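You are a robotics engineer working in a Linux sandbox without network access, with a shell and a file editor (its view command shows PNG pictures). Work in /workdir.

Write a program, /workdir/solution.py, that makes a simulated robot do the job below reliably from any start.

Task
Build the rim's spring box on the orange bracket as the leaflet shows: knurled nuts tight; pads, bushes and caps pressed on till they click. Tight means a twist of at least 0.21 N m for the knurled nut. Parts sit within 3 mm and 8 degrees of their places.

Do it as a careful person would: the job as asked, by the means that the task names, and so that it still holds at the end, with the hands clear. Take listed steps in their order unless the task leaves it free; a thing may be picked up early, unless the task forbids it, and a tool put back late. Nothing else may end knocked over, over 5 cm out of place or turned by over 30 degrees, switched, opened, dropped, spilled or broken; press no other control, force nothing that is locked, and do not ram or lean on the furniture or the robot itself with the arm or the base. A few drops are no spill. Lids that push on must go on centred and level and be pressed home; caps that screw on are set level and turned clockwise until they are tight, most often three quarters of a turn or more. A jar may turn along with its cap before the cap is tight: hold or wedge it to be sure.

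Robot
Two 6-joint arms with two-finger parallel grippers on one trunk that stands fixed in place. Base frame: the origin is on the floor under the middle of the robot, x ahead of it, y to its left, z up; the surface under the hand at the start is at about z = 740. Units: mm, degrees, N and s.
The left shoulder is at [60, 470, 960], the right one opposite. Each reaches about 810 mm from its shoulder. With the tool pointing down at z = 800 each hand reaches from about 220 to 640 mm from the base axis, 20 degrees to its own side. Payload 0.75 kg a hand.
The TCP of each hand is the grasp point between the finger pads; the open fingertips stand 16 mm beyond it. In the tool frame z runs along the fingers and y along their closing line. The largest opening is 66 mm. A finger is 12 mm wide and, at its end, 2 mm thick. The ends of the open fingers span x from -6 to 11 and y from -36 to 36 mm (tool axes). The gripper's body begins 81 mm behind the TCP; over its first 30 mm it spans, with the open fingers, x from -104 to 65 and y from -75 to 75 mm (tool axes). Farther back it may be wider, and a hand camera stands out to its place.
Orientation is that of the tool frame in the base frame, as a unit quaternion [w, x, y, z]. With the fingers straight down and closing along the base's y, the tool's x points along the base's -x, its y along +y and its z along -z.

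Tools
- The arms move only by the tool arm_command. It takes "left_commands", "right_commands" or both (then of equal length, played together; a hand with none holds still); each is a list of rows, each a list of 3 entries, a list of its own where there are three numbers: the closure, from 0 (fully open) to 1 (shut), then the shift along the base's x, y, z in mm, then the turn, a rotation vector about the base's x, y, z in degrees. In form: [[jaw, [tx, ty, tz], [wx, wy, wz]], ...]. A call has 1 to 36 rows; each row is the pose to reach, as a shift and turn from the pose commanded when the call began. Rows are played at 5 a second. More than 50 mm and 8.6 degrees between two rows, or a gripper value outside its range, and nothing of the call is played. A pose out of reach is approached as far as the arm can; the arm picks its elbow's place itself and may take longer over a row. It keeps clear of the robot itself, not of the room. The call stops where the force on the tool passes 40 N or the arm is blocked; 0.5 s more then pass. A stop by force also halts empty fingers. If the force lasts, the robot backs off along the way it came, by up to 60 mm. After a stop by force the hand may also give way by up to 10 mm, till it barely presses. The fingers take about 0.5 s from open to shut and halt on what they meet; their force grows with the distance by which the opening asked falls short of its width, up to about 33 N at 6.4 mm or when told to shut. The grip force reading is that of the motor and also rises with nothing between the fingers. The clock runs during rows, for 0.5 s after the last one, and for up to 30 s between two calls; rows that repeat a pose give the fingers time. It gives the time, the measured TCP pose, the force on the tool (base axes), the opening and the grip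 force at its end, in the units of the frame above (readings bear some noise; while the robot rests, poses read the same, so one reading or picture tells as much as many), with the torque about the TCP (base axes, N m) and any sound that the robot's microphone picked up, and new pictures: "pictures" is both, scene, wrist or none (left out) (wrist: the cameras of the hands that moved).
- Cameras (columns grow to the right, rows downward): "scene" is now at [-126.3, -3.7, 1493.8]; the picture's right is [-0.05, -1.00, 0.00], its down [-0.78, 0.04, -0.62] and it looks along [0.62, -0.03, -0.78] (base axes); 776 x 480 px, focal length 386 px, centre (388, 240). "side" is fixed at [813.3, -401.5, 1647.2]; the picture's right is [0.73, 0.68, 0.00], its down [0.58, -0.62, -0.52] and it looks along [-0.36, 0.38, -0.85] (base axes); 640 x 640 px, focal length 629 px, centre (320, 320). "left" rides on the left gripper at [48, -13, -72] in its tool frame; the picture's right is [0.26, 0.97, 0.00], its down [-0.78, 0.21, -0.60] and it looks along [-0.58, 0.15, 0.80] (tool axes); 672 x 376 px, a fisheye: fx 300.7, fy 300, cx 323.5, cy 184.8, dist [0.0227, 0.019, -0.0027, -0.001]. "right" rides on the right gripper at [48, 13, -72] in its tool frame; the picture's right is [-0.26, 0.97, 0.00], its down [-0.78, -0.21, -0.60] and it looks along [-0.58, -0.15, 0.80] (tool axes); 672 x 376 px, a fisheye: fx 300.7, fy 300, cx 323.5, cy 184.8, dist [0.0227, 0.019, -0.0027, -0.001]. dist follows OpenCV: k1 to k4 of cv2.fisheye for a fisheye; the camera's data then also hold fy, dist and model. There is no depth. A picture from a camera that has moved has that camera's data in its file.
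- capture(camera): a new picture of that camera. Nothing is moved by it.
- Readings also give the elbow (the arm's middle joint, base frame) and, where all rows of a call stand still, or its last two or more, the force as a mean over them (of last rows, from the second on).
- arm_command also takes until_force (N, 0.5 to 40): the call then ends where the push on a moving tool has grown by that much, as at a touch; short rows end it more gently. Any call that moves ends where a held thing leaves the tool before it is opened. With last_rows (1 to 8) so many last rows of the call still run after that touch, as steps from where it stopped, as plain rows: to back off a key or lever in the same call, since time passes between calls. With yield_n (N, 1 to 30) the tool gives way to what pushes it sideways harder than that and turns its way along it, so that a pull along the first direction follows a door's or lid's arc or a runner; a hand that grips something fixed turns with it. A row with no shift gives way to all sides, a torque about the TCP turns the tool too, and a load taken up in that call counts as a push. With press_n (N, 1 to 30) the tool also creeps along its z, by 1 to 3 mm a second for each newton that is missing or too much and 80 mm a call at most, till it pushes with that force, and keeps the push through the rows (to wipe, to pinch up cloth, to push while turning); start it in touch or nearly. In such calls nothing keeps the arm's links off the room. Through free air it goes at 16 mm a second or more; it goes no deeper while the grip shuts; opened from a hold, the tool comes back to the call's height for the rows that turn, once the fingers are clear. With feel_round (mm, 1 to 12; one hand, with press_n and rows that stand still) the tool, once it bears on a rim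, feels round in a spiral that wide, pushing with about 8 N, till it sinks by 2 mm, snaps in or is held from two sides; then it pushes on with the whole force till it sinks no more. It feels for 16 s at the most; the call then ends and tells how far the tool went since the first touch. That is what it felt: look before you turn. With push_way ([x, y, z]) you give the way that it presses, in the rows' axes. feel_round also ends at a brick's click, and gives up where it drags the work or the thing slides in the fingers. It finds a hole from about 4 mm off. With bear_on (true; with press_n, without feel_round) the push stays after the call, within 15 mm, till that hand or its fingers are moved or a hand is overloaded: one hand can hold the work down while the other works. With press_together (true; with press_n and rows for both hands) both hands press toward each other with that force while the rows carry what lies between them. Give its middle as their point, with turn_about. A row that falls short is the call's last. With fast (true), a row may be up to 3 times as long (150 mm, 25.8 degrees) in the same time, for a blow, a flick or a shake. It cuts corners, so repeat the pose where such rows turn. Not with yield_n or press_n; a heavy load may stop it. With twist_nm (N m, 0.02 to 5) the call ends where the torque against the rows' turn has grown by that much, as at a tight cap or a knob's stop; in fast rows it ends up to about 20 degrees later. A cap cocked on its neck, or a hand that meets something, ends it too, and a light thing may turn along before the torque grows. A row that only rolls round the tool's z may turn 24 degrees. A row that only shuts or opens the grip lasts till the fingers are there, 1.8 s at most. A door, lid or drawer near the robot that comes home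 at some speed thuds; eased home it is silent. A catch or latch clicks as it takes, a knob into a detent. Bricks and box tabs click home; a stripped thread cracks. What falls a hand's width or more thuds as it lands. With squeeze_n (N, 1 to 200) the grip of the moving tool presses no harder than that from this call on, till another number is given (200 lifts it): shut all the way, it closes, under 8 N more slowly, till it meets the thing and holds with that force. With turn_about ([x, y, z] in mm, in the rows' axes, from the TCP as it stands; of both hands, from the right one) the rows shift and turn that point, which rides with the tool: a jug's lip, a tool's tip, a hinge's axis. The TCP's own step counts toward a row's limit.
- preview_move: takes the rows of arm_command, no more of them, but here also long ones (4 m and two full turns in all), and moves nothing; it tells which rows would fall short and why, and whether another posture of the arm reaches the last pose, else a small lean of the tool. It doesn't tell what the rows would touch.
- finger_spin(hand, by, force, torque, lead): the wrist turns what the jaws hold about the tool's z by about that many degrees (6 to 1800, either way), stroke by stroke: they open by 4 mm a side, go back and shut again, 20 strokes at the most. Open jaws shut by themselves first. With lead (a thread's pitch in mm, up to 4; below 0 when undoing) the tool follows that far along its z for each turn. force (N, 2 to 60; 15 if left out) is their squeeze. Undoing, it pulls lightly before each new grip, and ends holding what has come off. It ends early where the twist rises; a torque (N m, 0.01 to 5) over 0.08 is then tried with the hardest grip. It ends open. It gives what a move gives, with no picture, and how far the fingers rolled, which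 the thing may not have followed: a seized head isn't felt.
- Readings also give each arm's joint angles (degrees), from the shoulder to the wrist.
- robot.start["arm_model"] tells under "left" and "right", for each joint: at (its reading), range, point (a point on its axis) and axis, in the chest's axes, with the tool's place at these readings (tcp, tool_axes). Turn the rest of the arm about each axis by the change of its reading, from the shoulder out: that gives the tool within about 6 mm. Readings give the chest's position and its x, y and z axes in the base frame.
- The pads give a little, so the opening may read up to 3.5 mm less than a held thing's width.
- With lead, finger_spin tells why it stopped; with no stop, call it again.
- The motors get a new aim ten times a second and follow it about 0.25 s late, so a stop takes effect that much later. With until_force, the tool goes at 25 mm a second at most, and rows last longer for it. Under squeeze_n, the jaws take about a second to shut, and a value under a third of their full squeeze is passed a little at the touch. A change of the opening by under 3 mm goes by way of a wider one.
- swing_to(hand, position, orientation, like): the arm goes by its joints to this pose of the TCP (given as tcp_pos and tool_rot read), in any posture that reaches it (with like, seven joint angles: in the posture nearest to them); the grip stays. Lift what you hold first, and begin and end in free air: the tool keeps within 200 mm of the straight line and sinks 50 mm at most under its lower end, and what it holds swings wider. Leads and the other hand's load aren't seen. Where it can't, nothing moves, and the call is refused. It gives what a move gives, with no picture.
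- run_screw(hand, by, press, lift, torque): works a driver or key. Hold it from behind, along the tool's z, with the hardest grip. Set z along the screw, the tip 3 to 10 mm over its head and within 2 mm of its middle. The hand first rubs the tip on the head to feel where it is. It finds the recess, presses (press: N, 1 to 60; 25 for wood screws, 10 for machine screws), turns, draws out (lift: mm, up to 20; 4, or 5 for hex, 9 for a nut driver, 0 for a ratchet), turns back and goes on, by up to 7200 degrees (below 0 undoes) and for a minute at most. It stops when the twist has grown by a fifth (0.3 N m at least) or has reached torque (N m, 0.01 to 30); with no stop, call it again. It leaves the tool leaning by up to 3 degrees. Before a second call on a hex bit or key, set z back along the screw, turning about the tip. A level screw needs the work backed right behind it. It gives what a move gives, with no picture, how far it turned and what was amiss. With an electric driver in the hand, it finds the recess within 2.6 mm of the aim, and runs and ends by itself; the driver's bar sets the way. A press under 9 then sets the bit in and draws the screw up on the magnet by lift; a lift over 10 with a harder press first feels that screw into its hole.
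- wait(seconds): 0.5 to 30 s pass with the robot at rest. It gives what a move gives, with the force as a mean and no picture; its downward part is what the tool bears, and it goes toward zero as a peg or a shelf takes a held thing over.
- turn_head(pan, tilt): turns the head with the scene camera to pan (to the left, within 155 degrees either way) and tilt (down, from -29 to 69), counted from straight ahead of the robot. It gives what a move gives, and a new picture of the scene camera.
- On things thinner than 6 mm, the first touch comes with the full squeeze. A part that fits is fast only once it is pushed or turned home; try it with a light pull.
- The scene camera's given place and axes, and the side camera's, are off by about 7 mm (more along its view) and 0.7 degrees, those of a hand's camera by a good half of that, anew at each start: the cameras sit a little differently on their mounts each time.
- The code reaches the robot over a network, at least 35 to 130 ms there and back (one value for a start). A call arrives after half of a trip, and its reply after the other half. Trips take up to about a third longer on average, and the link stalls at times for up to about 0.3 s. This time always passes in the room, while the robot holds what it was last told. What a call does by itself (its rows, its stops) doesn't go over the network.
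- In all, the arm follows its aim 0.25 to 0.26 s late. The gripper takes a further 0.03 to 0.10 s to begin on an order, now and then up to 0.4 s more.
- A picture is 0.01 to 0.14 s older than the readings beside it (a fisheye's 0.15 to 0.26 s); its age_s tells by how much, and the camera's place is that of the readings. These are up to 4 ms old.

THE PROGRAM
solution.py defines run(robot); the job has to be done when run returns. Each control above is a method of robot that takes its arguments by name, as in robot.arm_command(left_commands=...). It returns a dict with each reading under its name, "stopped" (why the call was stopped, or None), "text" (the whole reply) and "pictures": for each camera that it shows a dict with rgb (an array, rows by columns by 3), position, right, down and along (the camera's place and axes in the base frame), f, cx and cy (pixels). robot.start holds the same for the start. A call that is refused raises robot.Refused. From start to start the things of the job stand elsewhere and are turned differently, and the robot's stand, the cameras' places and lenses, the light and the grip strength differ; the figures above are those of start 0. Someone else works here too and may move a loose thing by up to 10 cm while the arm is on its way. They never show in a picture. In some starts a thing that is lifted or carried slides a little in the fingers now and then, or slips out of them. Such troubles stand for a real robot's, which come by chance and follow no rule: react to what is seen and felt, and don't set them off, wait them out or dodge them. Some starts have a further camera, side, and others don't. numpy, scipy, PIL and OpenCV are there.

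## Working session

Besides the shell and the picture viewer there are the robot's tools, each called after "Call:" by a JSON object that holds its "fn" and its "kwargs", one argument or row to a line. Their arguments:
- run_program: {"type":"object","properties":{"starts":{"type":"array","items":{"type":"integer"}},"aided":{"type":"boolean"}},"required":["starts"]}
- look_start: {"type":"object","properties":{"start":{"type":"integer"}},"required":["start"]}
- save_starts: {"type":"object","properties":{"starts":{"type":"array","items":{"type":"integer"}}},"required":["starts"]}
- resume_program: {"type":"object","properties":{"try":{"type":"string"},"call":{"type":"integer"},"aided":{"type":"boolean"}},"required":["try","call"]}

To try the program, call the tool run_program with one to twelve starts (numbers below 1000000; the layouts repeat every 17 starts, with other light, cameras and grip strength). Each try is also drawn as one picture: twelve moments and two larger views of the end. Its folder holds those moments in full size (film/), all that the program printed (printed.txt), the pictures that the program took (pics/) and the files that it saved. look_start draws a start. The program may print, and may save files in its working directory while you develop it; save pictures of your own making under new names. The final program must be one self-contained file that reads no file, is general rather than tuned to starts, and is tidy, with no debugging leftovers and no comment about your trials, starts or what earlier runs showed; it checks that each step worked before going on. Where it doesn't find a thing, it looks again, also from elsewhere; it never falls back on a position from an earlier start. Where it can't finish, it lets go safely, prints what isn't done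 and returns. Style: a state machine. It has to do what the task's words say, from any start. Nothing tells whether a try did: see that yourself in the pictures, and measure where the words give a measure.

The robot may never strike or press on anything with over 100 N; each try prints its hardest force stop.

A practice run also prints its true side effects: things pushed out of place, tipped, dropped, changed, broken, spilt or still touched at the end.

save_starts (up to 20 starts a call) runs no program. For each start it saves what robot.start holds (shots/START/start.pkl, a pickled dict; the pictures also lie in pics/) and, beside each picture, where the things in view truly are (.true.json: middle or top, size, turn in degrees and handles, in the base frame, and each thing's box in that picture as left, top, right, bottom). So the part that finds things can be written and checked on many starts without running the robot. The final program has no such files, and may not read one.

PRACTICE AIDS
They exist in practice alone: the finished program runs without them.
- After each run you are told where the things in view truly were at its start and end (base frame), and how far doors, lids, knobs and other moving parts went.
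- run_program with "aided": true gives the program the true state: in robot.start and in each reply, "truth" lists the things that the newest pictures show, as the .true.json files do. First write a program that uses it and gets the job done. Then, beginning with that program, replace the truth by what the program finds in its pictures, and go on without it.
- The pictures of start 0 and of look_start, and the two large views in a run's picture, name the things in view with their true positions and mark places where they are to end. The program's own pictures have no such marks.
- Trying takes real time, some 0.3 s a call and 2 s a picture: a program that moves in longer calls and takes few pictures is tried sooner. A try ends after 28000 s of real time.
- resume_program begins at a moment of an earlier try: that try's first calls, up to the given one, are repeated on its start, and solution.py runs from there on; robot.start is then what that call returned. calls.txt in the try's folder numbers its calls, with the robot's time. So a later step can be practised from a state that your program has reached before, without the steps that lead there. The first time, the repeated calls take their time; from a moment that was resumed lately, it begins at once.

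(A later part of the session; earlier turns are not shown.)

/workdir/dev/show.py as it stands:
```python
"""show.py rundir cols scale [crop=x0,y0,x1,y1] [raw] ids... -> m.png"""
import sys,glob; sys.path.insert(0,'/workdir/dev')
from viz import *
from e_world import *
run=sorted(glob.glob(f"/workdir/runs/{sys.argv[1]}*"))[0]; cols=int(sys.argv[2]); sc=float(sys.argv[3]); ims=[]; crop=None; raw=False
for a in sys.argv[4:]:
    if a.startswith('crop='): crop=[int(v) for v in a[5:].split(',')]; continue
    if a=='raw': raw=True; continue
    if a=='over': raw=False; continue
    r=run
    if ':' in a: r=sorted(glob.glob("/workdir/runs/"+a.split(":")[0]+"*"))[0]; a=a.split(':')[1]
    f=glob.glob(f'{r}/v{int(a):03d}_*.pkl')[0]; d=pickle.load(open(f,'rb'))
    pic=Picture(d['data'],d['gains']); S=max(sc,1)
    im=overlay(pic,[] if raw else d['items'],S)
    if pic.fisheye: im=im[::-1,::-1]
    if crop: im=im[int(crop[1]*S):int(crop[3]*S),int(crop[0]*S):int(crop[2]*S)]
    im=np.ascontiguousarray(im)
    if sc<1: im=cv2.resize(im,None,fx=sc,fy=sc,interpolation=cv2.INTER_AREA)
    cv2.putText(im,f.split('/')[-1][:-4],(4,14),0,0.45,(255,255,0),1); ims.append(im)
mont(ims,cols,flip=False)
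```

```bash
cd /workdir; grep -v "#dev" src/b_vision.py; grep -v "#dev" src/e_world.py
```

```text
# ----------------------------------------------------------------------------
# Pictures
# ----------------------------------------------------------------------------

def ramp(value, low, high):
    return np.clip((value - low) / (high - low), 0, 1)


def grey_gains(rgb):
    """Channel gains that make the picture's prevailing grey neutral."""
    pixels = rgb[::3, ::3].reshape(-1, 3).astype(float)
    pixels = pixels[(pixels.mean(1) > 70) & (pixels.max(1) < 245)]
    tint = pixels / pixels.mean(1, keepdims=True)
    middle = np.median(tint, 0)
    for width in (0.15, 0.08):
        middle = np.median(tint[np.abs(tint - middle).max(1) < width], 0)
    return 1 / middle


class Picture:
    """A picture with its lens and the camera's pose as the robot tells it."""

    def __init__(self, data, gains):
        self.data = data
        self.rgb = cv2.GaussianBlur(data['rgb'].astype(np.float32), (0, 0), 0.7) * np.float32(gains)
        self.rgb *= np.clip(120 / max(np.percentile(self.rgb[::4, ::4].mean(2), 75), 1), 0.65, 1.4)
        self.height, self.width = self.rgb.shape[:2]
        axes = Rotation.from_matrix(np.c_[data['right'], data['down'], data['along']])
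        self.told = frame(data['position'], axes.as_matrix())
        self.fisheye = data.get('model') == 'fisheye'
        self.focal = np.array([data['f'], data.get('fy', data['f'])])
        self.centre = np.array([data['cx'], data['cy']]) - 0.5
        self.maps = {}

    def project(self, points):
        """Pixels of points in the camera's frame."""
        points = np.asarray(points, float)
        if not self.fisheye:
            return points[..., :2] / np.maximum(points[..., 2:], 1e-3) * self.focal + self.centre
        aside = np.maximum(np.linalg.norm(points[..., :2], axis=-1, keepdims=True), 1e-9)
        angle = np.minimum(np.arctan2(aside, points[..., 2:]), 1.5)
        bent = angle * np.polyval(np.r_[self.data['dist'][::-1], 1], angle ** 2)
        return points[..., :2] * (bent / aside) * self.focal + self.centre

    def shows(self, pixels, margin=3):
        inside = ((pixels > margin) & (pixels < np.array([self.width, self.height]) - 1 - margin)).all(-1)
        if self.fisheye:
            inside &= np.linalg.norm(pixels - self.centre, axis=-1) < 1.08 * self.focal[0]
        return inside

    def likeness(self, paint):
        """How much each pixel looks like a paint, from 0 to 1."""
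        if paint not in self.maps:
            r, g, b = np.moveaxis(self.rgb, -1, 0)
            total = r + g + b + 20
            self.maps[paint] = np.float32(PAINTS[paint]((r - g) / total, (g - b) / total, total / 3))
        return self.maps[paint]


# Each paint as a function of warmth (red over green), yellowness (green over blue) and brightness.
PAINTS = {
    'orange': lambda w, y, v: ramp(w, 0.13, 0.25) * ramp(y, 0.0, 0.05),
    'red': lambda w, y, v: ramp(w, 0.18, 0.32) * ramp(y, 0.09, 0.04),
    'blue': lambda w, y, v: ramp(y, -0.05, -0.13),
    'wood': lambda w, y, v: ramp(y, 0.04, 0.10) * ramp(w, 0.22, 0.16) * ramp(w, 0.0, 0.04),
    'brass': lambda w, y, v: ramp(y - w, 0.07, 0.14),
    'olive': lambda w, y, v: ramp(y, 0.05, 0.11) * ramp(w, 0.24, 0.15),
    'steel': lambda w, y, v: ramp(w + y, 0.14, 0.03) * ramp(v, 40, 70) * ramp(y, -0.14, -0.07),
    'white': lambda w, y, v: ramp(np.abs(w) + np.abs(y), 0.14, 0.05) * (0.7 * ramp(v, 35, 65) + 0.3 * ramp(v, 90, 170)),
    'black': lambda w, y, v: ramp(v, 90, 60) * ramp(np.abs(w) + np.abs(y), 0.22, 0.12),
    'finger': lambda w, y, v: ramp(v, 100, 55),
}
# These take on the colours round them, so their edges count whatever the colour.
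SHINY = ('steel', 'brass', 'white')


def sample(image, pixels):
    pixels = np.float32(pixels)
    values = cv2.remap(image, pixels[..., 0], pixels[..., 1], cv2.INTER_LINEAR, borderMode=cv2.BORDER_REPLICATE)
    return values.reshape(pixels.shape[:-1] + image.shape[2:])


# ----------------------------------------------------------------------------
# Fitting a model's edges to a picture
# ----------------------------------------------------------------------------

class Edges:
    """The edge points of a model that a camera should see, with what hides them taken out."""

    def __init__(self, picture, solids, pose, hiders=(), step=2.0):
        eye = inv(pose)[:3, 3]
        rows, paints, holes = [], [], []
        for solid in solids:
            part = solid.outline(carry(inv(solid.pose), eye), step)
            R = solid.pose[:3, :3]
            rows.append(np.c_[carry(solid.pose, part[:, :3]), part[:, 3:6] @ R.T, part[:, 6:9] @ R.T, part[:, 9]])
            paints += [solid.paint] * len(part)
            holes += [isinstance(solid, Hole) and solid.paint in SHINY] * len(part)
        rows, paints = np.vstack(rows), np.array(paints)
        everything = list(solids) + placed(hiders, inv(pose))
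        sight = rows[:, :3] - eye
        distance = np.linalg.norm(sight, axis=1)
        across = unit(np.cross(rows[:, 3:6], sight))
        across *= np.sign((across * rows[:, 6:9]).sum(1) + 1e-9)[:, None]
        shown = first_hit(everything, eye, unit(sight))[0] > distance - 1.4
        shown &= picture.shows(picture.project(carry(pose, rows[:, :3])))
        depth, index = first_hit(everything, eye, unit(unit(sight) + 0.008 * across))
        behind = np.where(np.isfinite(depth), np.array([s.paint for s in everything])[index], '')
        shown &= (behind != 'finger') | ~np.isin(paints, ('black', 'finger'))
        self.points, self.tangents, self.across = rows[shown, :3], rows[shown, 3:6], across[shown]
        self.paints, self.holes = paints[shown], np.array(holes)[shown]
        self.bold = (behind != paints)[shown] & (rows[shown, 9] > 0)

    def in_picture(self, picture, pose):
        """Pixel of each point, and the outward normal there."""
        pixels = picture.project(carry(pose, self.points))
        along = unit(picture.project(carry(pose, self.points + 0.1 * self.tangents)) - pixels)
        normals = np.c_[-along[:, 1], along[:, 0]]
        outward = picture.project(carry(pose, self.points + 0.1 * self.across)) - pixels
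        return pixels, normals * np.sign((normals * outward).sum(1) + 1e-12)[:, None]

    def paint_along(self, picture, pixels):
        values = np.zeros(pixels.shape[:-1], np.float32)
        for paint in set(self.paints):
            mine = self.paints == paint
            values[mine] = sample(picture.likeness(paint), pixels[mine])
        return values

    def match(self, picture, pose, reach):
        """Look across each point for the picture's edge: its pixel, the normal and a weight."""
        pixels, normals = self.in_picture(picture, pose)
        offsets = np.arange(-reach - 2, reach + 3)
        line = pixels[:, None] + offsets[:, None] * normals[:, None]
        aside = np.c_[normals[:, 1], -normals[:, 0]][:, None]
        colour = sum(sample(picture.rgb, line + k * aside) for k in (-1, 0, 1)) / 3
        paint = self.paint_along(picture, line)
        slope = np.linalg.norm(colour[:, 2:] - colour[:, :-2], axis=2)
        before, here, after = slope[:, :-2], slope[:, 1:-1], slope[:, 2:]
        inner, outer = paint[:, :-4], paint[:, 4:]
        vague = np.isin(self.paints, SHINY)[:, None] * (0.15 if reach <= 6 else 0.05)
        fitting = np.where(self.bold[:, None], np.maximum(inner - outer, 0) + 0.12 * inner + vague,
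                           (0.4 * np.minimum(inner, outer) + vague) * (reach <= 4 + 2 * self.holes)[:, None])
        score = fitting * here / (here + 25) * ((here >= before) & (here > after) & (here > 5))
        score *= picture.shows(line[:, 2:-2], 1)
        best = np.argmax(score * np.exp(-0.5 * (offsets[2:-2] / reach) ** 2), 1)
        pick = np.arange(len(best)), best
        bend = np.minimum(before[pick] - 2 * here[pick] + after[pick], -1e-3)
        found = offsets[2:-2][best] + np.clip(0.5 * (before[pick] - after[pick]) / bend, -0.5, 0.5)
        return pixels + found[:, None] * normals, normals, score[pick] * (1 + 3 * self.holes)


class Fit:
    """Pose of a model in the camera's frame, refined from a guess on the picture's edges.

    slack is the guess's uncertainty along and about the model's own axes. share tells how much of
    the outline was found again, cover how much of it has the right paint inside, and backing how
    many of all the edges were found, inner ones too, if there are enough of them to go by.
    """

    def __init__(self, picture, solids, guess, slack, hiders=(), reaches=(12, 7, 4, 3), step=2.0, start=None):
        self.pose = guess if start is None else start
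        self.share = self.cover = self.backing = self.count = 0
        slack = np.maximum(np.asarray(slack, float), 1e-3)
        state = untwist(inv(guess) @ self.pose)
        for reach in reaches:
            edges = Edges(picture, solids, self.pose, hiders, step)
            if edges.bold.sum() < 8:
                return
            targets, normals, weights = edges.match(picture, self.pose, reach)

            def misses(v):
                return ((picture.project(carry(guess @ twist(v), edges.points)) - targets) * normals).sum(1)

            for width in (reach, reach / 2, reach / 3, reach / 4):
                miss = misses(state)
                slopes = np.transpose([(misses(state + 0.01 * e) - miss) / 0.01 for e in np.eye(6)])
                trust = 0.5 * weights / (1 + (miss / max(width, 0.7)) ** 2) ** 2
                normal = slopes.T @ (trust[:, None] * slopes) + np.diag(slack ** -2)
                state -= np.linalg.solve(normal, slopes.T @ (trust * miss) + state / slack ** 2)
            self.pose = guess @ twist(state)
        agreed = (np.abs(misses(state)) < 1.5) & (weights > 0.04)
        self.count = int((agreed & edges.bold).sum())
        self.share, self.backing = self.count / edges.bold.sum(), agreed.mean() * (agreed.sum() >= 100)
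        pixels, normals = edges.in_picture(picture, self.pose)
        self.cover = float(edges.paint_along(picture, pixels - 3.5 * normals)[edges.bold].mean())


def best_guess(picture, solids, guess, moves, hiders=(), step=4.0, gap=3.0):
    """Of some moves of a model (in its own frame), the one whose outline best parts paint from ground."""
    edges = Edges(picture, solids, guess, hiders, step)
    if edges.bold.sum() < 8:
        return guess, 0.0
    _, normals = edges.in_picture(picture, guess)
    poses = guess @ np.asarray(moves)
    points = np.einsum('mij,nj->nmi', poses[:, :3, :3], edges.points) + poses[:, :3, 3]
    pixels = picture.project(points)
    contrast = sum(edges.paint_along(picture, pixels - k * gap * normals[:, None])
                   - edges.paint_along(picture, pixels + k * gap * normals[:, None]) for k in (1, 2)) / 2
    step = np.linalg.norm(sample(picture.rgb, pixels - gap * normals[:, None])
                          - sample(picture.rgb, pixels + gap * normals[:, None]), axis=-1)
    contrast += 0.6 * np.isin(edges.paints, SHINY)[:, None] * step / (step + 25)
    scores = (contrast * picture.shows(pixels))[edges.bold].mean(0)
    return poses[np.argmax(scores)], float(scores.max())


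def evidence(picture, solids, pose, hiders):
    """By how many mm a model's edges that show in the picture, inner ones too, exceed those that do not."""
    edges = Edges(picture, solids, pose, hiders, 1.0)
    if not len(edges.points):
        return 0.0
    pixels, normals = edges.in_picture(picture, pose)
    colour = sample(picture.rgb, pixels[:, None] + np.arange(-2, 3)[:, None] * normals[:, None])
    slope = np.linalg.norm(colour[:, 2:] - colour[:, :-2], axis=2).max(1)
    return float(((slope - 12) / (slope + 12)).sum())

# ----------------------------------------------------------------------------
# Where things are
# ----------------------------------------------------------------------------

Find = namedtuple('Find', 'score proof pose rest')


class Part:
    """A small part: the site that it lies on or is fitted to, and its pose there.

    shunned holds the closing lines along which the fingers have failed to take it, and
    origin the site and pose from which they last did.
    """

    def __init__(self, name, site, pose):
        self.name, self.kind, self.site, self.pose = name, KINDS[name], site, pose
        self.fitted = self.strayed = False
        self.shunned, self.origin = [], (site, pose)


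def top_view(picture, paint, height, cell):
    """Likeness to a paint on a level grid over the table, from -0.5 to 0.5 and 0 where unseen; and the grid."""
    xs, ys = np.arange(252, 860, cell), np.arange(-540, 541, cell)
    grid = np.stack(np.meshgrid(xs, ys, [TABLE_Z + height], indexing='ij'), -1)[:, :, 0]
    pixels = picture.project(carry(inv(picture.told), grid))
    return (sample(picture.likeness(paint), pixels) - 0.5) * np.float32(picture.shows(pixels)), grid


def find_slab(picture, slab, taken):
    """Best place for a site's base plate in the head's picture, away from the plates already taken."""
    cell, border = 4, 14
    low, high = slab.corners.min(0), slab.corners.max(0)
    view, grid = top_view(picture, slab.paint, high[2], cell)
    for other in taken:
        flat = carry(inv(other.pose), grid) * [1, 1, 0] + UP
        view[other.distance(flat) < 8] = -0.5
    span = np.arange(-42, 43) * cell
    patch = np.stack(np.meshgrid(span, span, [1.0], indexing='ij'), -1)[:, :, 0]
    best = (-np.inf, None)
    for angle in range(-60, 61, 3):
        local = patch @ rot(z=angle)
        outside = np.maximum(low - local, local - high)[..., :2].max(-1)
        inner, ring = outside < 0, (outside > 2) & (outside < border)
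        score = cv2.filter2D(view, -1, np.float32(inner / inner.sum() - ring / ring.sum()),
                             borderType=cv2.BORDER_CONSTANT)
        peak = np.unravel_index(np.argmax(score), score.shape)
        if score[peak] > best[0]:
            best = (score[peak], frame((*grid[peak][:2], TABLE_Z), rot(z=angle)))
    return best


class World:
    """The sites (bracket, rocker, trays, rack) as the head sees them, and the parts on them."""

    def __init__(self, link):
        self.link = link
        self.gains = grey_gains(link.latest['pictures']['scene']['rgb'])
        self.places = {'table': frame(TABLE_Z * UP)}
        self.parts = [Part(name, kind.tray, slot) for name, kind in KINDS.items() for slot in kind.slots]

    def solids(self, site, without=None):
        solids = list(SITE_SHAPES[site])
        for part in self.parts:
            if part.site == site and part is not without:
                solids += placed(part.kind.solids, part.pose)
        return solids

    def part(self, name):
        """The next part of some name that is to be fitted, or else the last one that was."""
        return min((part for part in self.parts if part.name == name), key=lambda part: part.fitted)

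    def seen_from(self, site, other):
        return inv(self.places[site]) @ self.places[other]

    def on_table(self, site, pose, part):
        """The middle of a part that has some pose at a site, in the table's frame."""
        return carry(self.seen_from('table', site) @ pose, part.kind.height / 2 * UP)

    def scene(self, views, without=None):
        """All known solids, in a frame in which views gives each site's pose."""
        solids = [solid for site, view in views.items() for solid in placed(self.solids(site, without), view)]
        return solids + placed(ROOM, views['table'] @ inv(self.places['table']))

    def around(self, site, without=None):
        """All known solids in one site's frame."""
        return self.scene({other: self.seen_from(site, other) for other in self.places}, without)

    def head_picture(self, pan, tilt):
        self.link.call('turn_head', pan=pan, tilt=tilt)
        return Picture(self.link.call('capture', camera='scene')['pictures']['scene'], self.gains)

    def survey(self, picture):
        """Find the sites in a picture of the head's; gives those that are missing."""
        taken, missing, platform = [], [], placed(ROOM[1:], inv(picture.told) @ frame((20, 0, 0)))
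        for site in SITE_SHAPES:
            shape = self.solids(site)
            if not shape or site == 'table':
                continue
            score, place = find_slab(picture, shape[0], taken)
            if score < 0.3:
                missing.append(site)
                continue
            fit = Fit(picture, shape, inv(picture.told) @ place, (6, 6, 0, 0, 0, 4), platform, (4, 3, 2), step=4.0)
            self.places[site] = picture.told @ fit.pose
            taken += placed(shape[:1], self.places[site])
        return missing

    def bearing(self, hand, site):
        if site not in hand.bearings:
            hand.bearings[site] = Bearing(shifted(self.places[site], hand.offset), hand.skew)
        return hand.bearings[site]

    def expect(self, hand, site):
        """A site's pose in the frame of a hand's camera, by the readings."""
        return hand.mount @ inv(self.bearing(hand, site).local(hand.pose))

    def sight(self, hand, site, picture, doubt=3.0):
        """Fit a site to a hand's picture and learn from it; gives the site's pose in the camera's frame.

        doubt is how far (mm) the site may be from where the hand expects it.
        """
        bearing, read = self.bearing(hand, site), hand.pose
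        solids = self.solids(site)
        hiders = hand.in_view()
        expected = self.expect(hand, site)
        if site == 'table':
            return expected
        for doubt in sorted({doubt, max(doubt, 8.0), max(doubt, 30.0)}):
            steps = np.linspace(-doubt, doubt, 2 * int(np.ceil(doubt / 2.5)) + 1)
            turns = (0,) if doubt < 10 else (-9, -6, -3, 0, 3, 6, 9)
            moves = [frame((x, y, 0), rot(z=a)) for a in turns for x in steps for y in steps]
            start = expected if doubt < 5 else best_guess(picture, solids, expected, moves, hiders, step=6.0)[0]
            fit = Fit(picture, solids, expected, doubt * np.array([0.5, 0.5, 0.3, 0.1, 0.1, 0.2]), hiders,
                      reaches=(8, 5, 3, 3) if doubt < 10 else (16, 12, 8, 5, 3, 3), start=start)
            if fit.backing > 0.67 or (fit.share > (0.65 if doubt < 5 else 0.5) and fit.count > min(4 * doubt, 50)):
                break
        else:
            return None
        fresh = not bearing.known
        bearing.learn(read, inv(fit.pose) @ hand.mount)
        hand.skew = bearing.skew
        hand.offset = np.where([fresh, fresh, True], (bearing.place - self.places[site])[:3, 3], hand.offset)
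        hand.bearings.pop('table', None)
        return fit.pose

    def floors(self, site):
        """Points all over the faces on which a part can come to rest at a site."""
        faces = [((200, -520), (720, 520, 0))] * (site == 'table')
        faces += [(low, high) for low, high in map(bounds_of, self.solids(site)) if (high - low)[:2].prod() > 8000]
        floors = [np.stack(np.meshgrid(np.arange(low[0], high[0], 5), np.arange(low[1], high[1], 5), high[2]), -1).reshape(-1, 3)
                  for low, high in faces]
        return [points[LABEL.distance(points) > 9] if site == 'bracket' else points for points in floors]

    def leads(self, picture, views, scene, kind, most):
        """Where a picture shows a patch that may be a part of some kind: (score, site, point), best first.

        views holds each site's pose in the camera's frame, and scene all the solids known to be there.
        """
        inner = 0.65 * min(kind.radius, max(kind.height / 2, 0.7 * kind.radius), 6 if kind.height > 100 else 20)
        inner = 0.72 * kind.radius if kind.height < kind.radius / 2 else inner
        outer = min(np.hypot(kind.radius, kind.height / 2), 2 * kind.radius) + 3
        ring = np.array([rot(z=turn)[:2, 0] for turn in range(0, 360, 30)])
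        found = []
        for site, view in views.items():
            for feet in self.floors(site):
                middle = carry(view, feet + min(kind.radius, kind.height / 2) * UP)
                shown = picture.shows(picture.project(middle), 8) & (middle[:, 2] > 0)
                feet, middle = feet[shown], middle[shown]
                if len(feet):
                    distance = np.linalg.norm(middle, axis=1)
                    spokes = ring * (picture.focal[0] / distance)[:, None, None]
                    inside, outside = (picture.project(middle)[:, None] + radius * spokes for radius in (inner, outer))
                    contrast = np.linalg.norm(sample(picture.rgb, inside) - sample(picture.rgb, outside), axis=2)
                    score = np.percentile(contrast / (contrast + 25), 30, axis=1) * sample(picture.likeness(kind.paint), inside).mean(1)
                    best = np.flatnonzero(score > 0.15)
                    free = first_hit(scene, np.zeros(3), unit(middle[best]))[0] > distance[best]
                    free &= clearance(scene, middle[best, None]) > min(kind.height / 2 - 0.5, 4)
                    found += [(score[k], site, feet[k], middle[k]) for k in best[free]]
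        leads = []
        for lead in sorted(found, key=lambda lead: -lead[0]):
            if len(leads) < most and all(length(lead[3] - other[3]) > 25 for other in leads):
                leads.append(lead)
        return [lead[:3] for lead in leads]


def grid(*halves, steps=(1.5, 1.5, 1.5, 3.0, 3.0, 3.0)):
    """Moves that cover so much to each side along and about x, y and z."""
    spans = [np.linspace(-half, half, 2 * int(np.ceil(half / step)) + 1) for half, step in zip(halves, steps)]
    return [twist(v) for v in np.stack(np.meshgrid(*spans), -1).reshape(-1, 6)]


def find_part(picture, solids, pivot, guess, hiders, doubt, slack):
    """Fit a part's solids to a picture; gives its pose in the camera's frame, and the fit.

    pivot is a frame on the part; doubt (how far to search) and slack go by its axes.
    """
    solids = placed(solids, inv(pivot))
    step = 1.0 if len(solids) < 5 else 2.0
    start, _ = best_guess(picture, solids, guess @ pivot, grid(*doubt), hiders, step=1.5 * step, gap=2.5)
    fit = Fit(picture, solids, guess @ pivot, slack, hiders, reaches=(6, 4, 3, 3), step=step, start=start)
    return fit.pose @ inv(pivot), fit


def unevenness(picture, kind, pose):
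    """By what share the brightness varies over the middle of a round part's upper end."""
    ring = np.array([rot(z=turn)[:, 0] for turn in range(0, 360, 20)])
    points = np.array([ring * share * kind.radius for share in (0.05, 0.18, 0.3, 0.4, 0.5)]) + kind.height * UP
    low, middle, high = np.percentile(sample(picture.rgb, picture.project(carry(pose, points))).sum(-1), [8, 50, 92])
    return (high - low) / (middle + 30)


def identify(picture, kind, foot, scene):
    """How a part lies best near a point of a level face (a frame in the camera's); gives a score and its pose."""
    sight_line = np.linspace(0, 1, 30)[:, None] * foot[:3, 3]
    hiders = [solid for solid in scene if clearance([solid], sight_line) < 25 + kind.height / 2]
    long = kind.height > 100
    along = max(kind.height / 2 - kind.radius, 0) + 7.5
    moves = [frame((x, y, 0)) for x in np.linspace(-along, along, 15 if along > 9 else 7) for y in np.linspace(-7.5, 7.5, 7)]

    def roughly(rest):
        lying = abs(rest[2, 2]) < 0.5
        level = frame(R=rot(z=np.degrees(np.arctan2(rest[1, 2], rest[0, 2])) * lying))
        base, score = best_guess(picture, placed(kind.solids, inv(level) @ rest), foot @ level, moves, hiders, step=2.5, gap=2.0)
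        return score + (not lying), base, inv(level) @ rest

    def closely(base, rest):
        solids = placed(kind.solids, rest)
        fit = Fit(picture, solids, base, (4, 4, 1.5, 0.3, 0.3, 8), hiders, reaches=(5, 4, 3, 3), step=1.0)
        proof = evidence(picture, solids, fit.pose, hiders) / (2 * np.pi * kind.radius + 2 * kind.height)
        score = fit.share ** (1 + long) * min(fit.cover + 0.4, 1) * min(fit.count / max(kind.height, 30), 1) + 0.3 * proof
        axis = carry(fit.pose @ rest, np.outer(np.linspace(0.2, 0.8, 9), kind.height * UP))
        return Find(score * (clearance(scene, axis) > -1.5), proof, fit.pose @ rest, rest)

    tries = sorted(map(roughly, kind.rests(5 if long else 15)), key=lambda one: -one[0])[:8]
    finds = sorted((closely(base, rest) for _, base, rest in tries), key=lambda find: -find.score)
    best = finds[0]
    if kind.twin or long:
        return best.score, best.pose

    # Which end faces the camera: a cap's closed end is evenly lit, and other parts differ in their inner edges.
    finds.append(closely(best.pose @ inv(best.rest), best.rest @ frame(kind.height * UP, rot(x=180))))
    axis = best.pose[:3, 2] * -np.sign(best.pose[:3, 2] @ best.pose[:3, 3])
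    upper, lower = (max(finds, key=lambda find: find.score + 9 * (way * axis @ find.pose[:3, 2] > 0.8)) for way in (1, -1))
    if kind.closed:
        shows_upper = unevenness(picture, kind, upper.pose) < 0.21
    else:
        shows_upper = upper.score - lower.score + 0.6 * (upper.proof - lower.proof) > -0.05
    return best.score, (upper if shows_upper else lower).pose
```

```bash
cd /workdir; W=260 ./L 052_start304 "FORCED DROP washer 0.31" "play|settle" | head -70
```

```text
107 FORCED DROP washer 0.31 [402.3 -84.7 893.1]
107 place [2.7 -4.8 60.] 7.0
109 sight bracket [-2. -8. 1.9 -0.3 0.3 0.1] share 0.88 270 v046_bracket
109 TROUBLE the washer has left the fingers
109 ==== RECOVER washer
115 laid [-3.1 -1.2 -5.1 -1.1 1.8 0.4] [0.2, 0.9, 1.8]
121 ==== SEARCH washer
123 sight right tray [0.4 -4.3 -1.4 -0. 0.6 -0.3] share 0.97 356 v048_right_tray
123 LOOK FOR washer [305. -175. 1.] 60.5 [(np.float64(-0.42), 'table', [283.0, -178.0, 1.0], [0.0, 0.0, 1.0])] TRUE [402.0,-86.0,741.0] [442.0,-193.0,761.0] v049_hunt
125 sight bracket [0.3 0.1 -0.1 -0. 0.3 -0.1] share 0.86 390 v050_bracket
125 part [0.1 -0.1 -4.5 0. 0. 0.] share 0.15 cover 0.12 9 v051_part
125 INSPECT washer [0.1 -0.1 17.5 0. 0. 0.] 0.15 0.12 TRUE [402.0,-86.0,741.0] [442.0,-193.0,761.0]
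128 survey bracket [315.1 -10.6] 0.3 0.72 0.88
128 survey rocker [685.4 239.3] 7.7 0.93 0.88
128 survey right tray [450.5 -241.6] -0.8 0.68 0.93
128 survey left tray [456.2 257.9] -28.2 0.66 0.88
128 survey rack [686.3 -295.5] 15.3 0.67 0.83
128 HUNT washer [305. -175. 1.] [(0.29, [410.0, -110.0, 0.0]), (0.24, [385.0, -115.0, 0.0]), (0.22, [365.0, -290.0, 0.0]), (0.25, [400.0, -50.0, 0.0])] v053_head
130 sight bracket [3.6 2.9 -0.3 0.1 0.7 0.2] share 0.9 191 v054_bracket
130 LOOK FOR washer [410. -110. 0.] 125 [(np.float64(0.25), 'table', [413.0, -121.0, 1.0], [-0.0, -0.0, 1.0]), (np.float64(0.2), 'table', [387.0, -115.0, 1.0], [-0.0, -0.0, 1.0]), (np.float64(0.13), 'rack', [729.0, -355.0, 14.0], [0.0, -0.0, 1.0]), (np.float64
132 sight right tray [-1.3 0.8 1.9 -0.2 -0.5 -0.4] share 0.91 549 v056_right_tray
132 LOOK FOR washer [305. -175. 1.] 125 [(np.float64(0.64), 'table', [409.0, -103.0, 1.0], [0.0, -0.0, 1.0]), (np.float64(0.49), 'table', [488.0, 438.0, 2.0], [-0.0, -0.0, 1.0]), (np.float64(0.4), 'table', [393.0, -120.0, 1.0], [0.0, -0.0, 1.0]), (np.float64(0
134 sight bracket [-0.3 -0.2 0.2 0.1 -0.6 -0.1] share 0.92 156 v058_bracket
134 LOOK FOR washer [408.9 -102.9 0.8] 60.5 [(np.float64(0.34), 'table', [406.0, -124.0, 1.0], [-0.0, -0.0, 1.0]), (np.float64(-0.03), 'table', [405.0, -86.0, 1.0], [0.0, -0.0, 1.0])] TRUE [402.0,-86.0,741.0] [442.0,-193.0,761.0] v059_hunt
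137 sight left tray [-4.3 6.3 -7.9 -0.1 -0.6 -1.3] share 0.95 98 v060_left_tray
137 LOOK FOR washer [488.2 437.8 1.6] 60.5 [(np.float64(-0.37), 'table', [475.0, 443.0, 1.0], [0.0, 0.0, 1.0])] TRUE [402.0,-86.0,741.0] [442.0,-193.0,761.0] v061_hunt
140 sight right tray [2.4 1.2 0.3 0.4 -0.2 0.1] share 0.89 597 v062_right_tray
140 LOOK FOR washer [365. -290. 0.] 125 [(np.float64(0.22), 'table', [614.0, -176.0, 1.0], [-0.0, -0.0, 1.0]), (np.float64(0.17), 'table', [554.0, -166.0, 1.0], [-0.0, -0.0, 1.0]), (np.float64(0.03), 'table', [710.0, -235.0, 1.0], [0.0, 0.0, 1.0]), (np.float64
142 sight bracket [-1.8 -0.9 -0.1 0.1 0.2 -0.] share 0.89 335 v064_bracket
142 LOOK FOR washer [400. -50. 0.] 125 [(np.float64(0.67), 'table', [650.0, -144.0, 1.0], [0.0, -0.0, 1.0]), (np.float64(0.52), 'table', [405.0, -104.0, 1.0], [0.0, -0.0, 1.0]), (np.float64(0.13), 'table', [691.0, -169.0, 1.0], [-0.0, 0.0, 1.0]), (np.float64(0
144 sight rack [-5.4 6.7 0.3 -0.3 -0.2 -0.4] share 0.85 345 v066_rack
144 LOOK FOR washer [649.9 -143.8 0.8] 60.5 [(np.float64(-0.08), 'table', [667.0, -135.0, 1.0], [0.0, -0.0, 1.0]), (np.float64(-0.15), 'rack', [667.0, -157.0, 13.0], [0.0, 0.0, 1.0])] TRUE [402.0,-86.0,741.0] [442.0,-193.0,761.0] v067_hunt
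146 sight bracket [1.6 1.3 0. -0.1 -0.3 0.1] share 0.93 160 v068_bracket
146 LOOK FOR washer [405.4 -104.1 1.] 60.5 [(np.float64(0.45), 'table', [411.0, -108.0, 1.0], [0.0, -0.0, 1.0]), (np.float64(0.36), 'table', [394.0, -122.0, 1.0], [0.0, 0.0, 1.0]), (np.float64(-0.11), 'table', [409.0, -90.0, 1.0], [-0.0, -0.0, 1.0])] TRUE [402
148 sight right tray [-1.4 -1.1 0.5 -0.3 -0. -0.] share 0.91 601 v070_right_tray
148 LOOK FOR washer [330. -220. 0.] 125 [(np.float64(0.35), 'table', [404.0, -123.0, 1.0], [-0.0, -0.0, 1.0]), (np.float64(0.31), 'table', [617.0, -189.0, 2.0], [-0.0, -0.0, 1.0]), (np.float64(0.11), 'table', [233.0, -1.0, 1.0], [0.0, -0.0, 1.0]), (np.float64(
150 sight right tray [0.5 4.9 -0.5 0.3 -1.5 0.2] share 0.91 230 v072_right_tray
150 LOOK FOR washer [560. -220. 0.] 125 [(np.float64(0.11), 'rack', [637.0, -158.0, 13.0], [0.0, -0.0, 1.0]), (np.float64(0.07), 'table', [697.0, -267.0, 1.0], [0.0, -0.0, 1.0]), (np.float64(0.05), 'table', [548.0, -142.0, 1.0], [-0.0, -0.0, 1.0]), (np.float64
152 sight bracket [-3.3 -2.9 0.4 -0.1 0. -0.1] share 0.85 403 v074_bracket
152 LOOK FOR washer [330. -1. 0.] 125 [(np.float64(0.54), 'table', [409.0, -107.0, 1.0], [-0.0, -0.0, 1.0]), (np.float64(0.49), 'bracket', [364.0, 53.0, 5.0], [0.0, 0.0, 1.0]), (np.float64(0.26), 'right tray', [525.0, -211.0, 13.0], [-0.0, -0.0, 1.0]), (np.flo
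154 sight bracket [3.7 2.4 0.3 -0.2 0.2 -0.1] share 0.9 128 v076_bracket
154 LOOK FOR washer [408.9 -107.3 0.9] 60.5 [(np.float64(0.27), 'table', [411.0, -108.0, 1.0], [0.0, -0.0, 1.0]), (np.float64(-0.02), 'table', [409.0, -90.0, 1.0], [-0.0, 0.0, 1.0])] TRUE [402.0,-86.0,741.0] [442.0,-193.0,761.0] v077_hunt
157 sight bracket [-1. -6.5 6.4 -0.2 0.1 1.3] share 0.87 428 v078_bracket
157 LOOK FOR washer [364.2 53.2 4.8] 60.5 [] TRUE [402.0,-86.0,741.0] [442.0,-193.0,761.0] v079_hunt
160 LOOK FOR washer [560. -1. 0.] 125 [(np.float64(0.4), 'table', [677.0, 295.0, 0.0], [-0.0, -0.0, 1.0]), (np.float64(0.22), 'table', [616.0, 185.0, 1.0], [-0.0, -0.0, 1.0]), (np.float64(0.12), 'table', [497.0, 175.0, 1.0], [-0.0, -0.0, 1.0]), (np.float64(0.0
163 sight left tray [-3. -9.3 8.1 0.1 -0.3 1.] share 0.94 454 v081_left_tray
163 LOOK FOR washer [330. 220. 0.] 125 [(np.float64(0.69), 'table', [522.0, -114.0, 0.0], [0.0, -0.0, 1.0]), (np.float64(0.62), 'table', [437.0, -110.0, 1.0], [-0.0, 0.0, 1.0]), (np.float64(0.47), 'table', [441.0, -118.0, -0.0], [0.0, -0.0, 1.0]), (np.float64(
166 sight right tray [-1.9 -0.3 -2.3 0. -0.5 -0.2] share 0.78 240 v083_right_tray
166 LOOK FOR washer [522.2 -114.3 0.1] 60.5 [(np.float64(0.02), 'table', [525.0, -126.0, 1.0], [0.0, -0.0, 1.0]), (np.float64(-0.23), 'table', [502.0, -110.0, 1.0], [-0.0, -0.0, 1.0]), (np.float64(-0.32), 'table', [525.0, -108.0, 1.0], [-0.0, -0.0, 1.0])] TRUE
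168 sight right tray [1.2 -2. -1.2 0.1 1.6 0.] share 0.8 252 v085_right_tray
168 LOOK FOR washer [436.8 -109.9 0.5] 60.5 [(np.float64(-0.04), 'table', [418.0, -127.0, 1.0], [0.0, 0.0, 1.0]), (np.float64(-0.3), 'table', [428.0, -91.0, 1.0], [0.0, -0.0, 1.0])] TRUE [402.0,-86.0,741.0] [442.0,-193.0,761.0] v086_hunt
171 sight left tray [4.1 2.9 0.6 0.1 -0.1 -0.8] share 0.98 61 v087_left_tray
171 LOOK FOR washer [560. 220. 0.] 125 [(np.float64(0.32), 'table', [446.0, 61.0, 1.0], [0.0, 0.0, 1.0]), (np.float64(0.22), 'table', [545.0, 310.0, 1.0], [-0.0, -0.0, 1.0]), (np.float64(0.06), 'table', [547.0, 342.0, 1.0], [0.0, -0.0, 1.0]), (np.float64(0.06)
171 TROUBLE the washer is nowhere to be seen
171 ==== RECOVER washer
176 ==== SEARCH washer
179 sight bracket [-3. -2. -0.1 0.1 -0.1 0.1] share 0.86 397 v090_bracket
179 part [0. -0. -4.5 0. 0. 0.] share 0.02 cover 0.04 1 v091_part
179 INSPECT washer [0. -0. 17.5 0. 0. 0.] 0.02 0.04 TRUE [402.0,-86.0,741.0] [442.0,-193.0,761.0]
182 survey bracket [315.1 -10.6] 0.3 0.72 0.88
182 survey rocker [685.4 239.2] 7.7 0.93 0.88
182 survey right tray [450.5 -241.6] -0.8 0.68 0.94
182 survey left tray [456.2 257.9] -28.1 0.66 0.86
182 survey rack [686.3 -295.3] 15.4 0.67 0.83
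182 HUNT washer [305. -175. 1.] [(0.28, [410.0, -110.0, 0.0]), (0.24, [385.0, -115.0, 0.0]), (0.22, [365.0, -290.0, 0.0]), (0.24, [400.0, -50.0, 0.0])] v093_head
184 sight bracket [5.2 -5.9 -0.5 0.1 0.5 -0.] share 0.9 198 v094_bracket
184 LOOK FOR washer [410. -110. 0.] 125 [(np.float64(0.61), 'rack', [727.0, -364.0, 13.0], [0.0, -0.0, 1.0]), (np.float64(0.45), 'rack', [717.0, -312.0, 13.0], [0.0, 0.0, 1.0]), (np.float64(0.38), 'bracket', [320.0, 74.0, 5.0], [-0.0, -0.0, 1.0]), (np.float64(
186 sight rack [0.7 10.1 -2.2 0.6 -0.1 -0.1] share 0.89 223 v096_rack
186 LOOK FOR washer [726.6 -363.9 13.4] 60.5 [(np.float64(0.07), 'rack', [717.0, -355.0, 13.0], [-0.0, -0.0, 1.0])] TRUE [402.0,-86.0,741.0] [442.0,-193.0,761.0] v097_hunt
188 sight rack [-1.4 -1.8 0.3 -0.6 0.1 -0.3] share 0.87 330 v098_rack
```

```bash
cd /workdir; python3 dev/show.py 052_start304 2 1.0 raw 55 57 59 69
```

```text
(no output)
```

View /workdir/m.png

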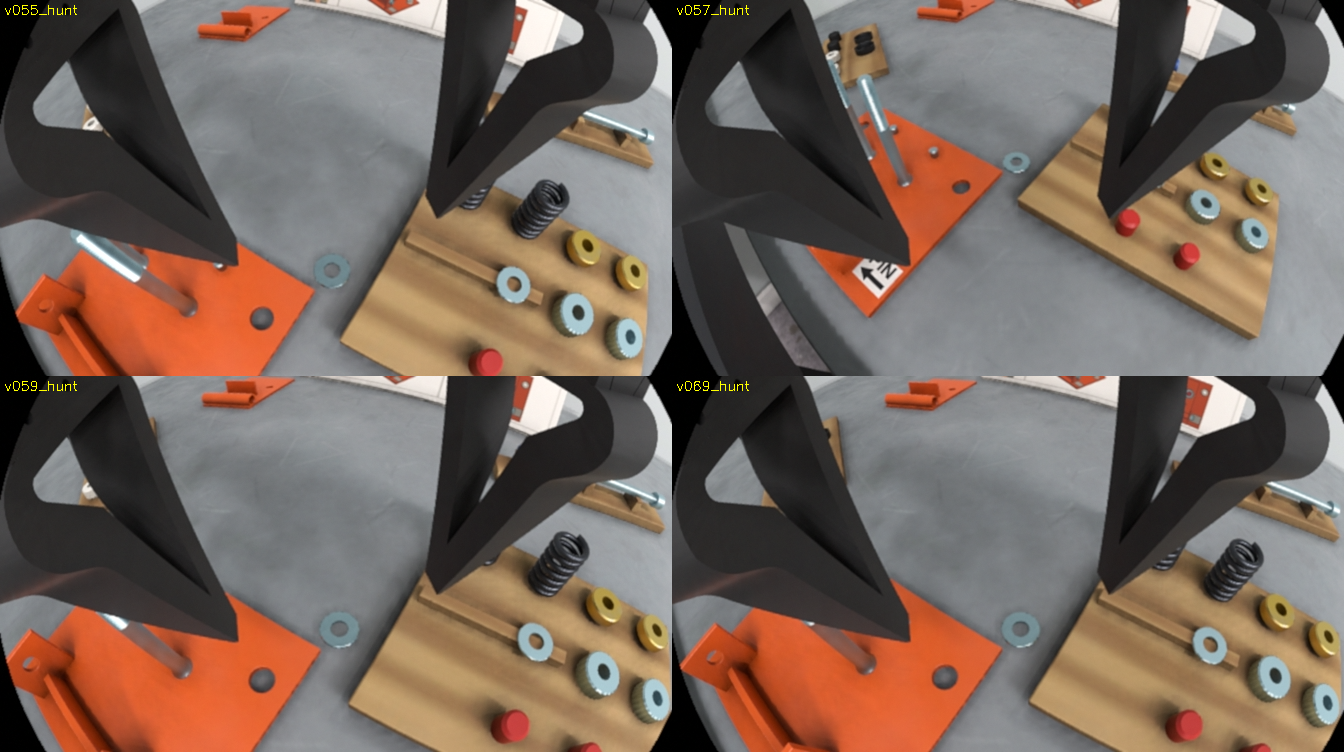

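```bash
cd /workdir; cat > H <<'EOF'
#!/bin/bash
# H run from to : compact hunt log
W=${W:-230} /workdir/L $1 "$2" "play|settle|survey|sight |laid " | sed 's/np.float64//g; s/\.0\b//g; s/, /,/g' | sed "/${3:-ZZZ}/q" | cut -c1-${C:-170}
EOF
chmod +x H; ./H 052_start305 "FORCED DROP nut" "nowhere" | head -50
```

```text
170 FORCED DROP nut 0.5 [391.1 -152.8 893.9]
170 place [0. -0.1 60.] 0
172 TROUBLE the nut has left the fingers
172 ==== RECOVER nut
177 ==== SEARCH nut
179 part [-0.2 0.1 -14.8 -0. -0.1 0.] share 0.1 cover 0.07 7 v118_part
179 INSPECT nut [-0.2 0.1 -4. -0. -0.1 0.] 0.1 0.07 TRUE [375,-155,754]T90
182 HUNT nut [327.6 -31.7 0.] [(0.63,[395,-165,0]),(0.41,[387,-62,4]),(0.45,[565,-250,0]),(0.46,[560,-295,0])] v120_head
184 LOOK FOR nut [395. -165. 0.] 125 [((0.79),'table',[223,-24,14],[-0.1,-1,-0]),((0.69),'table',[387,-161,14],[-1,-0.3,-0]),((0.63),'table',[580,-163,13]
186 LOOK FOR nut [222.8 -24.1 13.8] 63 [((0.31),'table',[220,-54,14],[-0.9,0.3,0]),((0.28),'table',[198,-39,6],[0,-0,1]),((0.26),'table',[220,-2,6],[-0
188 LOOK FOR nut [387.4 -160.5 13.6] 63 [((0.54),'table',[384,-164,14],[-0.9,-0.5,-0]),((0.52),'table',[380,-165,14],[-1,-0.2,0]),((0.35),'table',[409,-145,
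190 LOOK FOR nut [327.6 -31.7 0.] 125 [((1.19),'table',[382,-164,13],[-1,0.2,-0]),((0.87),'table',[554,-258,6],[0,0,1]),((0.65),'table',[487,-154,14],[
192 LOOK FOR nut [382.1 -164.1 13.4] 63 [((0.67),'table',[386,-164,14],[-0.7,0.7,-0]),((0.5),'table',[381,-161,14],[-0.7,-0.7,0])] TRUE [375,-155,754]T90 v130_hunt
194 LOOK FOR nut [385.6 -164. 13.8] 63 [((0.56),'table',[387,-167,6],[0,-0,1]),((0.43),'table',[380,-161,14],[-0.3,0.9,0])] TRUE [375,-155,754]T90 v132_hunt
194 ==== NEXT nut
194 ==== FETCH nut
194 hold nut tool [0. -0. 168.] 11
197 part [3.1 5.4 0.1 0. 0. 0.] share 0.51 cover 0.98 56 v133_part
197 part [-1.2 -4. 0. -0. 0. 0.] share 0.36 cover 0.99 40 v134_part
197 part [3.4 5.8 -0.5 0. 0. 0.] share 0.41 cover 0.97 45 v135_part
197 part [-8.5 2.6 -0.5 -0. 0. -0.] share 0.5 cover 0.89 55 v136_part
197 part [3.1 -6.6 0. 0. 0. 0.] share 0.49 cover 0.98 54 v137_part
197 part [-6. 5.2 0. -0. 0. 0.] share 0.28 cover 1 26 v138_part
197 part [-4.4 -1.7 -0.1 -0. -0. 0.] share 0.15 cover 0.63 16 v139_part
197 part [3.4 -6.1 -0.5 0. 0. 0.] share 0.42 cover 0.97 46 v140_part
197 part [-7.5 -5. -0.4 0. 0. -0.] share 0.39 cover 0.95 43 v141_part
197 part [-1.5 5.7 0. -0. 0. 0.] share 0.24 cover 1 26 v142_part
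197 part [6. -6.8 -0. -0. 0. 0.] share 0.27 cover 1 25 v143_part
197 part [0.7 0.8 0. 0. -0. 0.] share 0.22 cover 0.24 24 v144_part
197 part [-7.4 -3.3 0.8 0. -0. 0.] share 0.3 cover 1 33 v145_part
197 part [-0.2 3.2 0.1 0. -0. 0.] share 0.3 cover 1 29 v146_part
197 part [-6.2 4.1 0.1 -0. -0. -0.] share 0.18 cover 0.73 20 v147_part
197 part [6. 5.2 0. -0. 0. 0.] share 0.28 cover 1 26 v148_part
197 part [-1.6 5.5 -0. -0. -0. -0.] share 0.12 cover 0.27 13 v149_part
197 part [5.5 -7.6 -0.1 -0. 0. 0.] share 0.16 cover 1 18 v150_part
197 part [1.2 2.5 0.1 -0. 0. -0.] share 0.14 cover 0.56 15 v151_part
197 part [2. -7.5 -0.2 -0. 0. 0.] share 0.21 cover 1 23 v152_part
197 part [6.4 1.1 0.1 -0. 0. 0.] share 0.38 cover 0.81 42 v153_part
197 part [7.1 6.8 0. 0. -0. -0.] share 0.22 cover 1 20 v154_part
197 part [-4.4 4.8 0. -0. -0. 0.] share 0.12 cover 0.28 13 v155_part
197 part [-2.7 8.3 0.1 0. -0. -0.] share 0.12 cover 1 11 v156_part
197 part [-3.8 -1.8 0. -0. 0. 0.] share 0.23 cover 0.74 25 v157_part
197 part [0.3 0.1 -0.9 16.5 5.4 -0.] share 0.55 cover 0.98 61 v158_part
199 part [-1.9 -5.2 -0.8 0. 0. 0.] share 0.38 cover 0.85 42 v159_part
199 part [-0.1 -0.2 -1.8 -4.5 24.6 0.] share 0.4 cover 0.9 44 v160_part
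199 TROUBLE the nut is not where it was
199 ==== RECOVER nut
204 ==== SEARCH nut
208 HUNT nut [389.9 -161.2 6.2] [(0.63,[395,-165,0]),(0.41,[387,-62,4]),(0.47,[560,-250,0]),(0.45,[560,-295,0])] v163_head
210 LOOK FOR nut [395. -165. 0.] 125 [((0.77),'table',[223,-22,14],[0,1,0]),((0.72),'table',[387,-163,14],[-1,-0.3,-0]),((0.62),'table',[535,-173,14],[
```

```bash
cd /workdir; sed -i 's/|sight |laid "/|sight |laid | part \\["/' H; python3 dev/show.py 052_start305 2 1.0 raw 122 126 128 130; cp m.png m1.png; ./H 052_start305 "FORCED DROP nut" "GAVE UP" | sed -n 22,60p | cut -c1-150
```

```text
212 LOOK FOR nut [222.7 -22.4 13.5] 63 [((0.29),'table',[221,-43,14],[-0.9,-0.3,0]),((0.26),'table',[221,-11,14],[-0.9,0.5,0])] TRUE [375,-155,754]T90
214 LOOK FOR nut [387. -162.8 13.5] 63 [((1.19),'table',[383,-164,13],[-1,0.2,-0]),((0.5),'table',[381,-162,14],[-0.8,0.6,0]),((0.38),'table',[385,-17
216 LOOK FOR nut [383.4 -164.1 13.2] 63 [((1.19),'table',[382,-164,13],[-1,0.2,-0]),((0.47),'table',[383,-159,14],[-0.5,-0.9,-0]),((0.21),'table',[371
216 ==== NEXT nut
216 ==== FETCH nut
216 hold nut tool [-72.3 6.3 154.8] 359
216 ==== REGRASP nut
219 regrasp right hold 315 tip 1 [305. -200. 0.] [0. 0. 1.] total 38.98090834403687 rest 0.5192925053621262
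226 gap 26.6 33.6
226 off [-0.8 -0.6 -1.]
227 off [-0.8 -0.6 -1.]
227 in hand nut [-0.6 0.1 0.2 0. 0. 0.] 0.62
236 ==== SEARCH nut
238 LOOK FOR nut [305. -200. 6.] 63 [((0.54),'table',[306,-207,13],[-0,-1,-0]),((0.2),'table',[316,-194,6],[0,0,1]),((-0.14),'table',[271,-183,14],
241 HUNT nut [305. -200. 0.] [(0.6,[310,-195,0]),(0.41,[485,-155,0]),(0.45,[560,-250,0]),(0.44,[560,-295,0])] v179_head
243 LOOK FOR nut [310. -195. 0.] 125 [((0.87),'table',[422,153,14],[-0.9,0.4,-0]),((0.76),'rack',[630,-381,26],[-0.7,-0.7,-0]),((0.7),'table',[641,-38
246 LOOK FOR nut [422.3 152.5 13.5] 63 [((-0),'table',[430,158,14],[-0.9,-0.5,-0]),((-0.28),'table',[403,169,14],[-0.9,0.5,0])] TRUE [301,-189,746] v1
249 LOOK FOR nut [629.6 -381.5 25.8] 63 [((0.8),'rack',[622,-360,26],[-1,0.1,-0]),((-0.02),'rack',[643,-376,26],[-1,0.2,-0])] TRUE [301,-189,746] v185
251 LOOK FOR nut [621.8 -359.6 25.7] 63 [((0.33),'rack',[624,-375,26],[-0,1,-0])] TRUE [301,-189,746] v187_hunt
253 LOOK FOR nut [485. -155. 0.] 125 [((0.63),'table',[534,-167,14],[0.1,1,0]),((0.47),'table',[492,-159,14],[-0.2,-1,-0]),((0.44),'table',[554,-256,1
255 LOOK FOR nut [534.1 -166.8 13.9] 63 [((0.37),'right tray',[534,-181,18],[0,-0,1]),((0.2),'table',[518,-164,14],[-0.2,1,-0]),((0.18),'table',[545,-
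257 LOOK FOR nut [492.4 -159.5 13.7] 63 [((0.12),'table',[478,-154,14],[-0.9,-0.5,-0]),((0.07),'table',[525,-169,14],[-0.2,1,-0])] TRUE [301,-189,746]
259 LOOK FOR nut [560. -250. 0.] 125 [((0.56),'rack',[605,-260,26],[-0.7,0.7,-0]),((0.55),'table',[524,-349,14],[-1,-0.2,-0]),((0.5),'table',[642,-354
261 LOOK FOR nut [605.5 -260. 25.5] 63 [((0.38),'rack',[603,-263,26],[-0.6,0.8,0]),((0.23),'rack',[577,-279,26],[-0.9,-0.3,-0])] TRUE [301,-189,746] v
263 LOOK FOR nut [524.2 -348.6 13.8] 63 [((-0.13),'right tray',[526,-361,26],[-1,0.2,-0]),((-0.15),'right tray',[531,-335,26],[-1,-0.2,-0]),((-0.22),'
265 LOOK FOR nut [560. -295. 0.] 125 [((0.5),'rack',[628,-384,26],[-0.6,-0.8,0]),((0.41),'table',[552,-240,14],[-1,0.3,-0]),((0.38),'rack',[607,-258,2
267 LOOK FOR nut [627.7 -383.8 26.] 63 [] TRUE [301,-189,746] v203_hunt
269 LOOK FOR nut [551.7 -240.5 13.7] 63 [((0.24),'right tray',[551,-231,26],[-1,0,-0]),((0.13),'table',[557,-249,14],[-0.2,1,0]),((0.1),'table',[557,-
271 LOOK FOR nut [330. -1. 0.] 125 [((0.67),'table',[485,-156,14],[-0.5,-0.9,0]),((0.55),'table',[540,-165,13],[-0.6,-0.8,-0]),((0.41),'table',[569,19
273 LOOK FOR nut [484.7 -155.8 13.8] 63 [((0.3),'table',[476,-162,14],[-0.2,1,-0]),((0.16),'table',[504,-152,14],[-0.7,-0.7,-0])] TRUE [301,-189,746] 
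275 LOOK FOR nut [540.3 -164.9 13.3] 63 [((0.32),'table',[553,-181,6],[0,-0,1]),((-0.14),'table',[546,-155,6],[-0,-0,1])] TRUE [301,-189,746] v211_hun
277 LOOK FOR nut [560. -1. 0.] 125 [((0.46),'table',[716,160,14],[-0.5,-0.9,0]),((0.4),'table',[583,-149,14],[-0.5,-0.9,-0]),((0.26),'table',[716,353,
280 LOOK FOR nut [716.4 160.2 14.4] 63 [((-0.26),'rocker',[701,183,10],[-0,-0,1])] TRUE [301,-189,746] v214_hunt
282 LOOK FOR nut [330. 220. 0.] 125 [((0.82),'table',[647,-320,6],[0,0,1]),((0.6),'rack',[626,-376,18],[-0,-0,1]),((0.6),'bracket',[237,46,18],[-1,
285 LOOK FOR nut [647.3 -319.8 5.8] 63 [((0.14),'rack',[616,-318,26],[-0.7,-0.7,0]),((-0.01),'table',[645,-331,14],[-1,-0,-0]),((-0.28),'table',[657,-
287 LOOK FOR nut [625.9 -376.3 17.8] 63 [((0.37),'rack',[625,-375,26],[-0,-1,0]),((0.13),'rack',[626,-358,26],[-0.9,0.4,-0]),((0.05),'table',[643,-376
290 LOOK FOR nut [560. 220. 0.] 125 [((0.62),'table',[597,355,14],[-0.8,0.6,-0]),((0.33),'table',[640,353,14],[-0.3,-1,0]),((0.3),'table',[545,297,14]
292 LOOK FOR nut [597.1 354.9 13.9] 63 [((0.36),'table',[620,367,14],[-0.5,-0.9,-0]),((-0.11),'table',[583,359,14],[-0.7,0.7,-0])] TRUE [301,-189,746]
292 TROUBLE the nut is nowhere to be seen
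```

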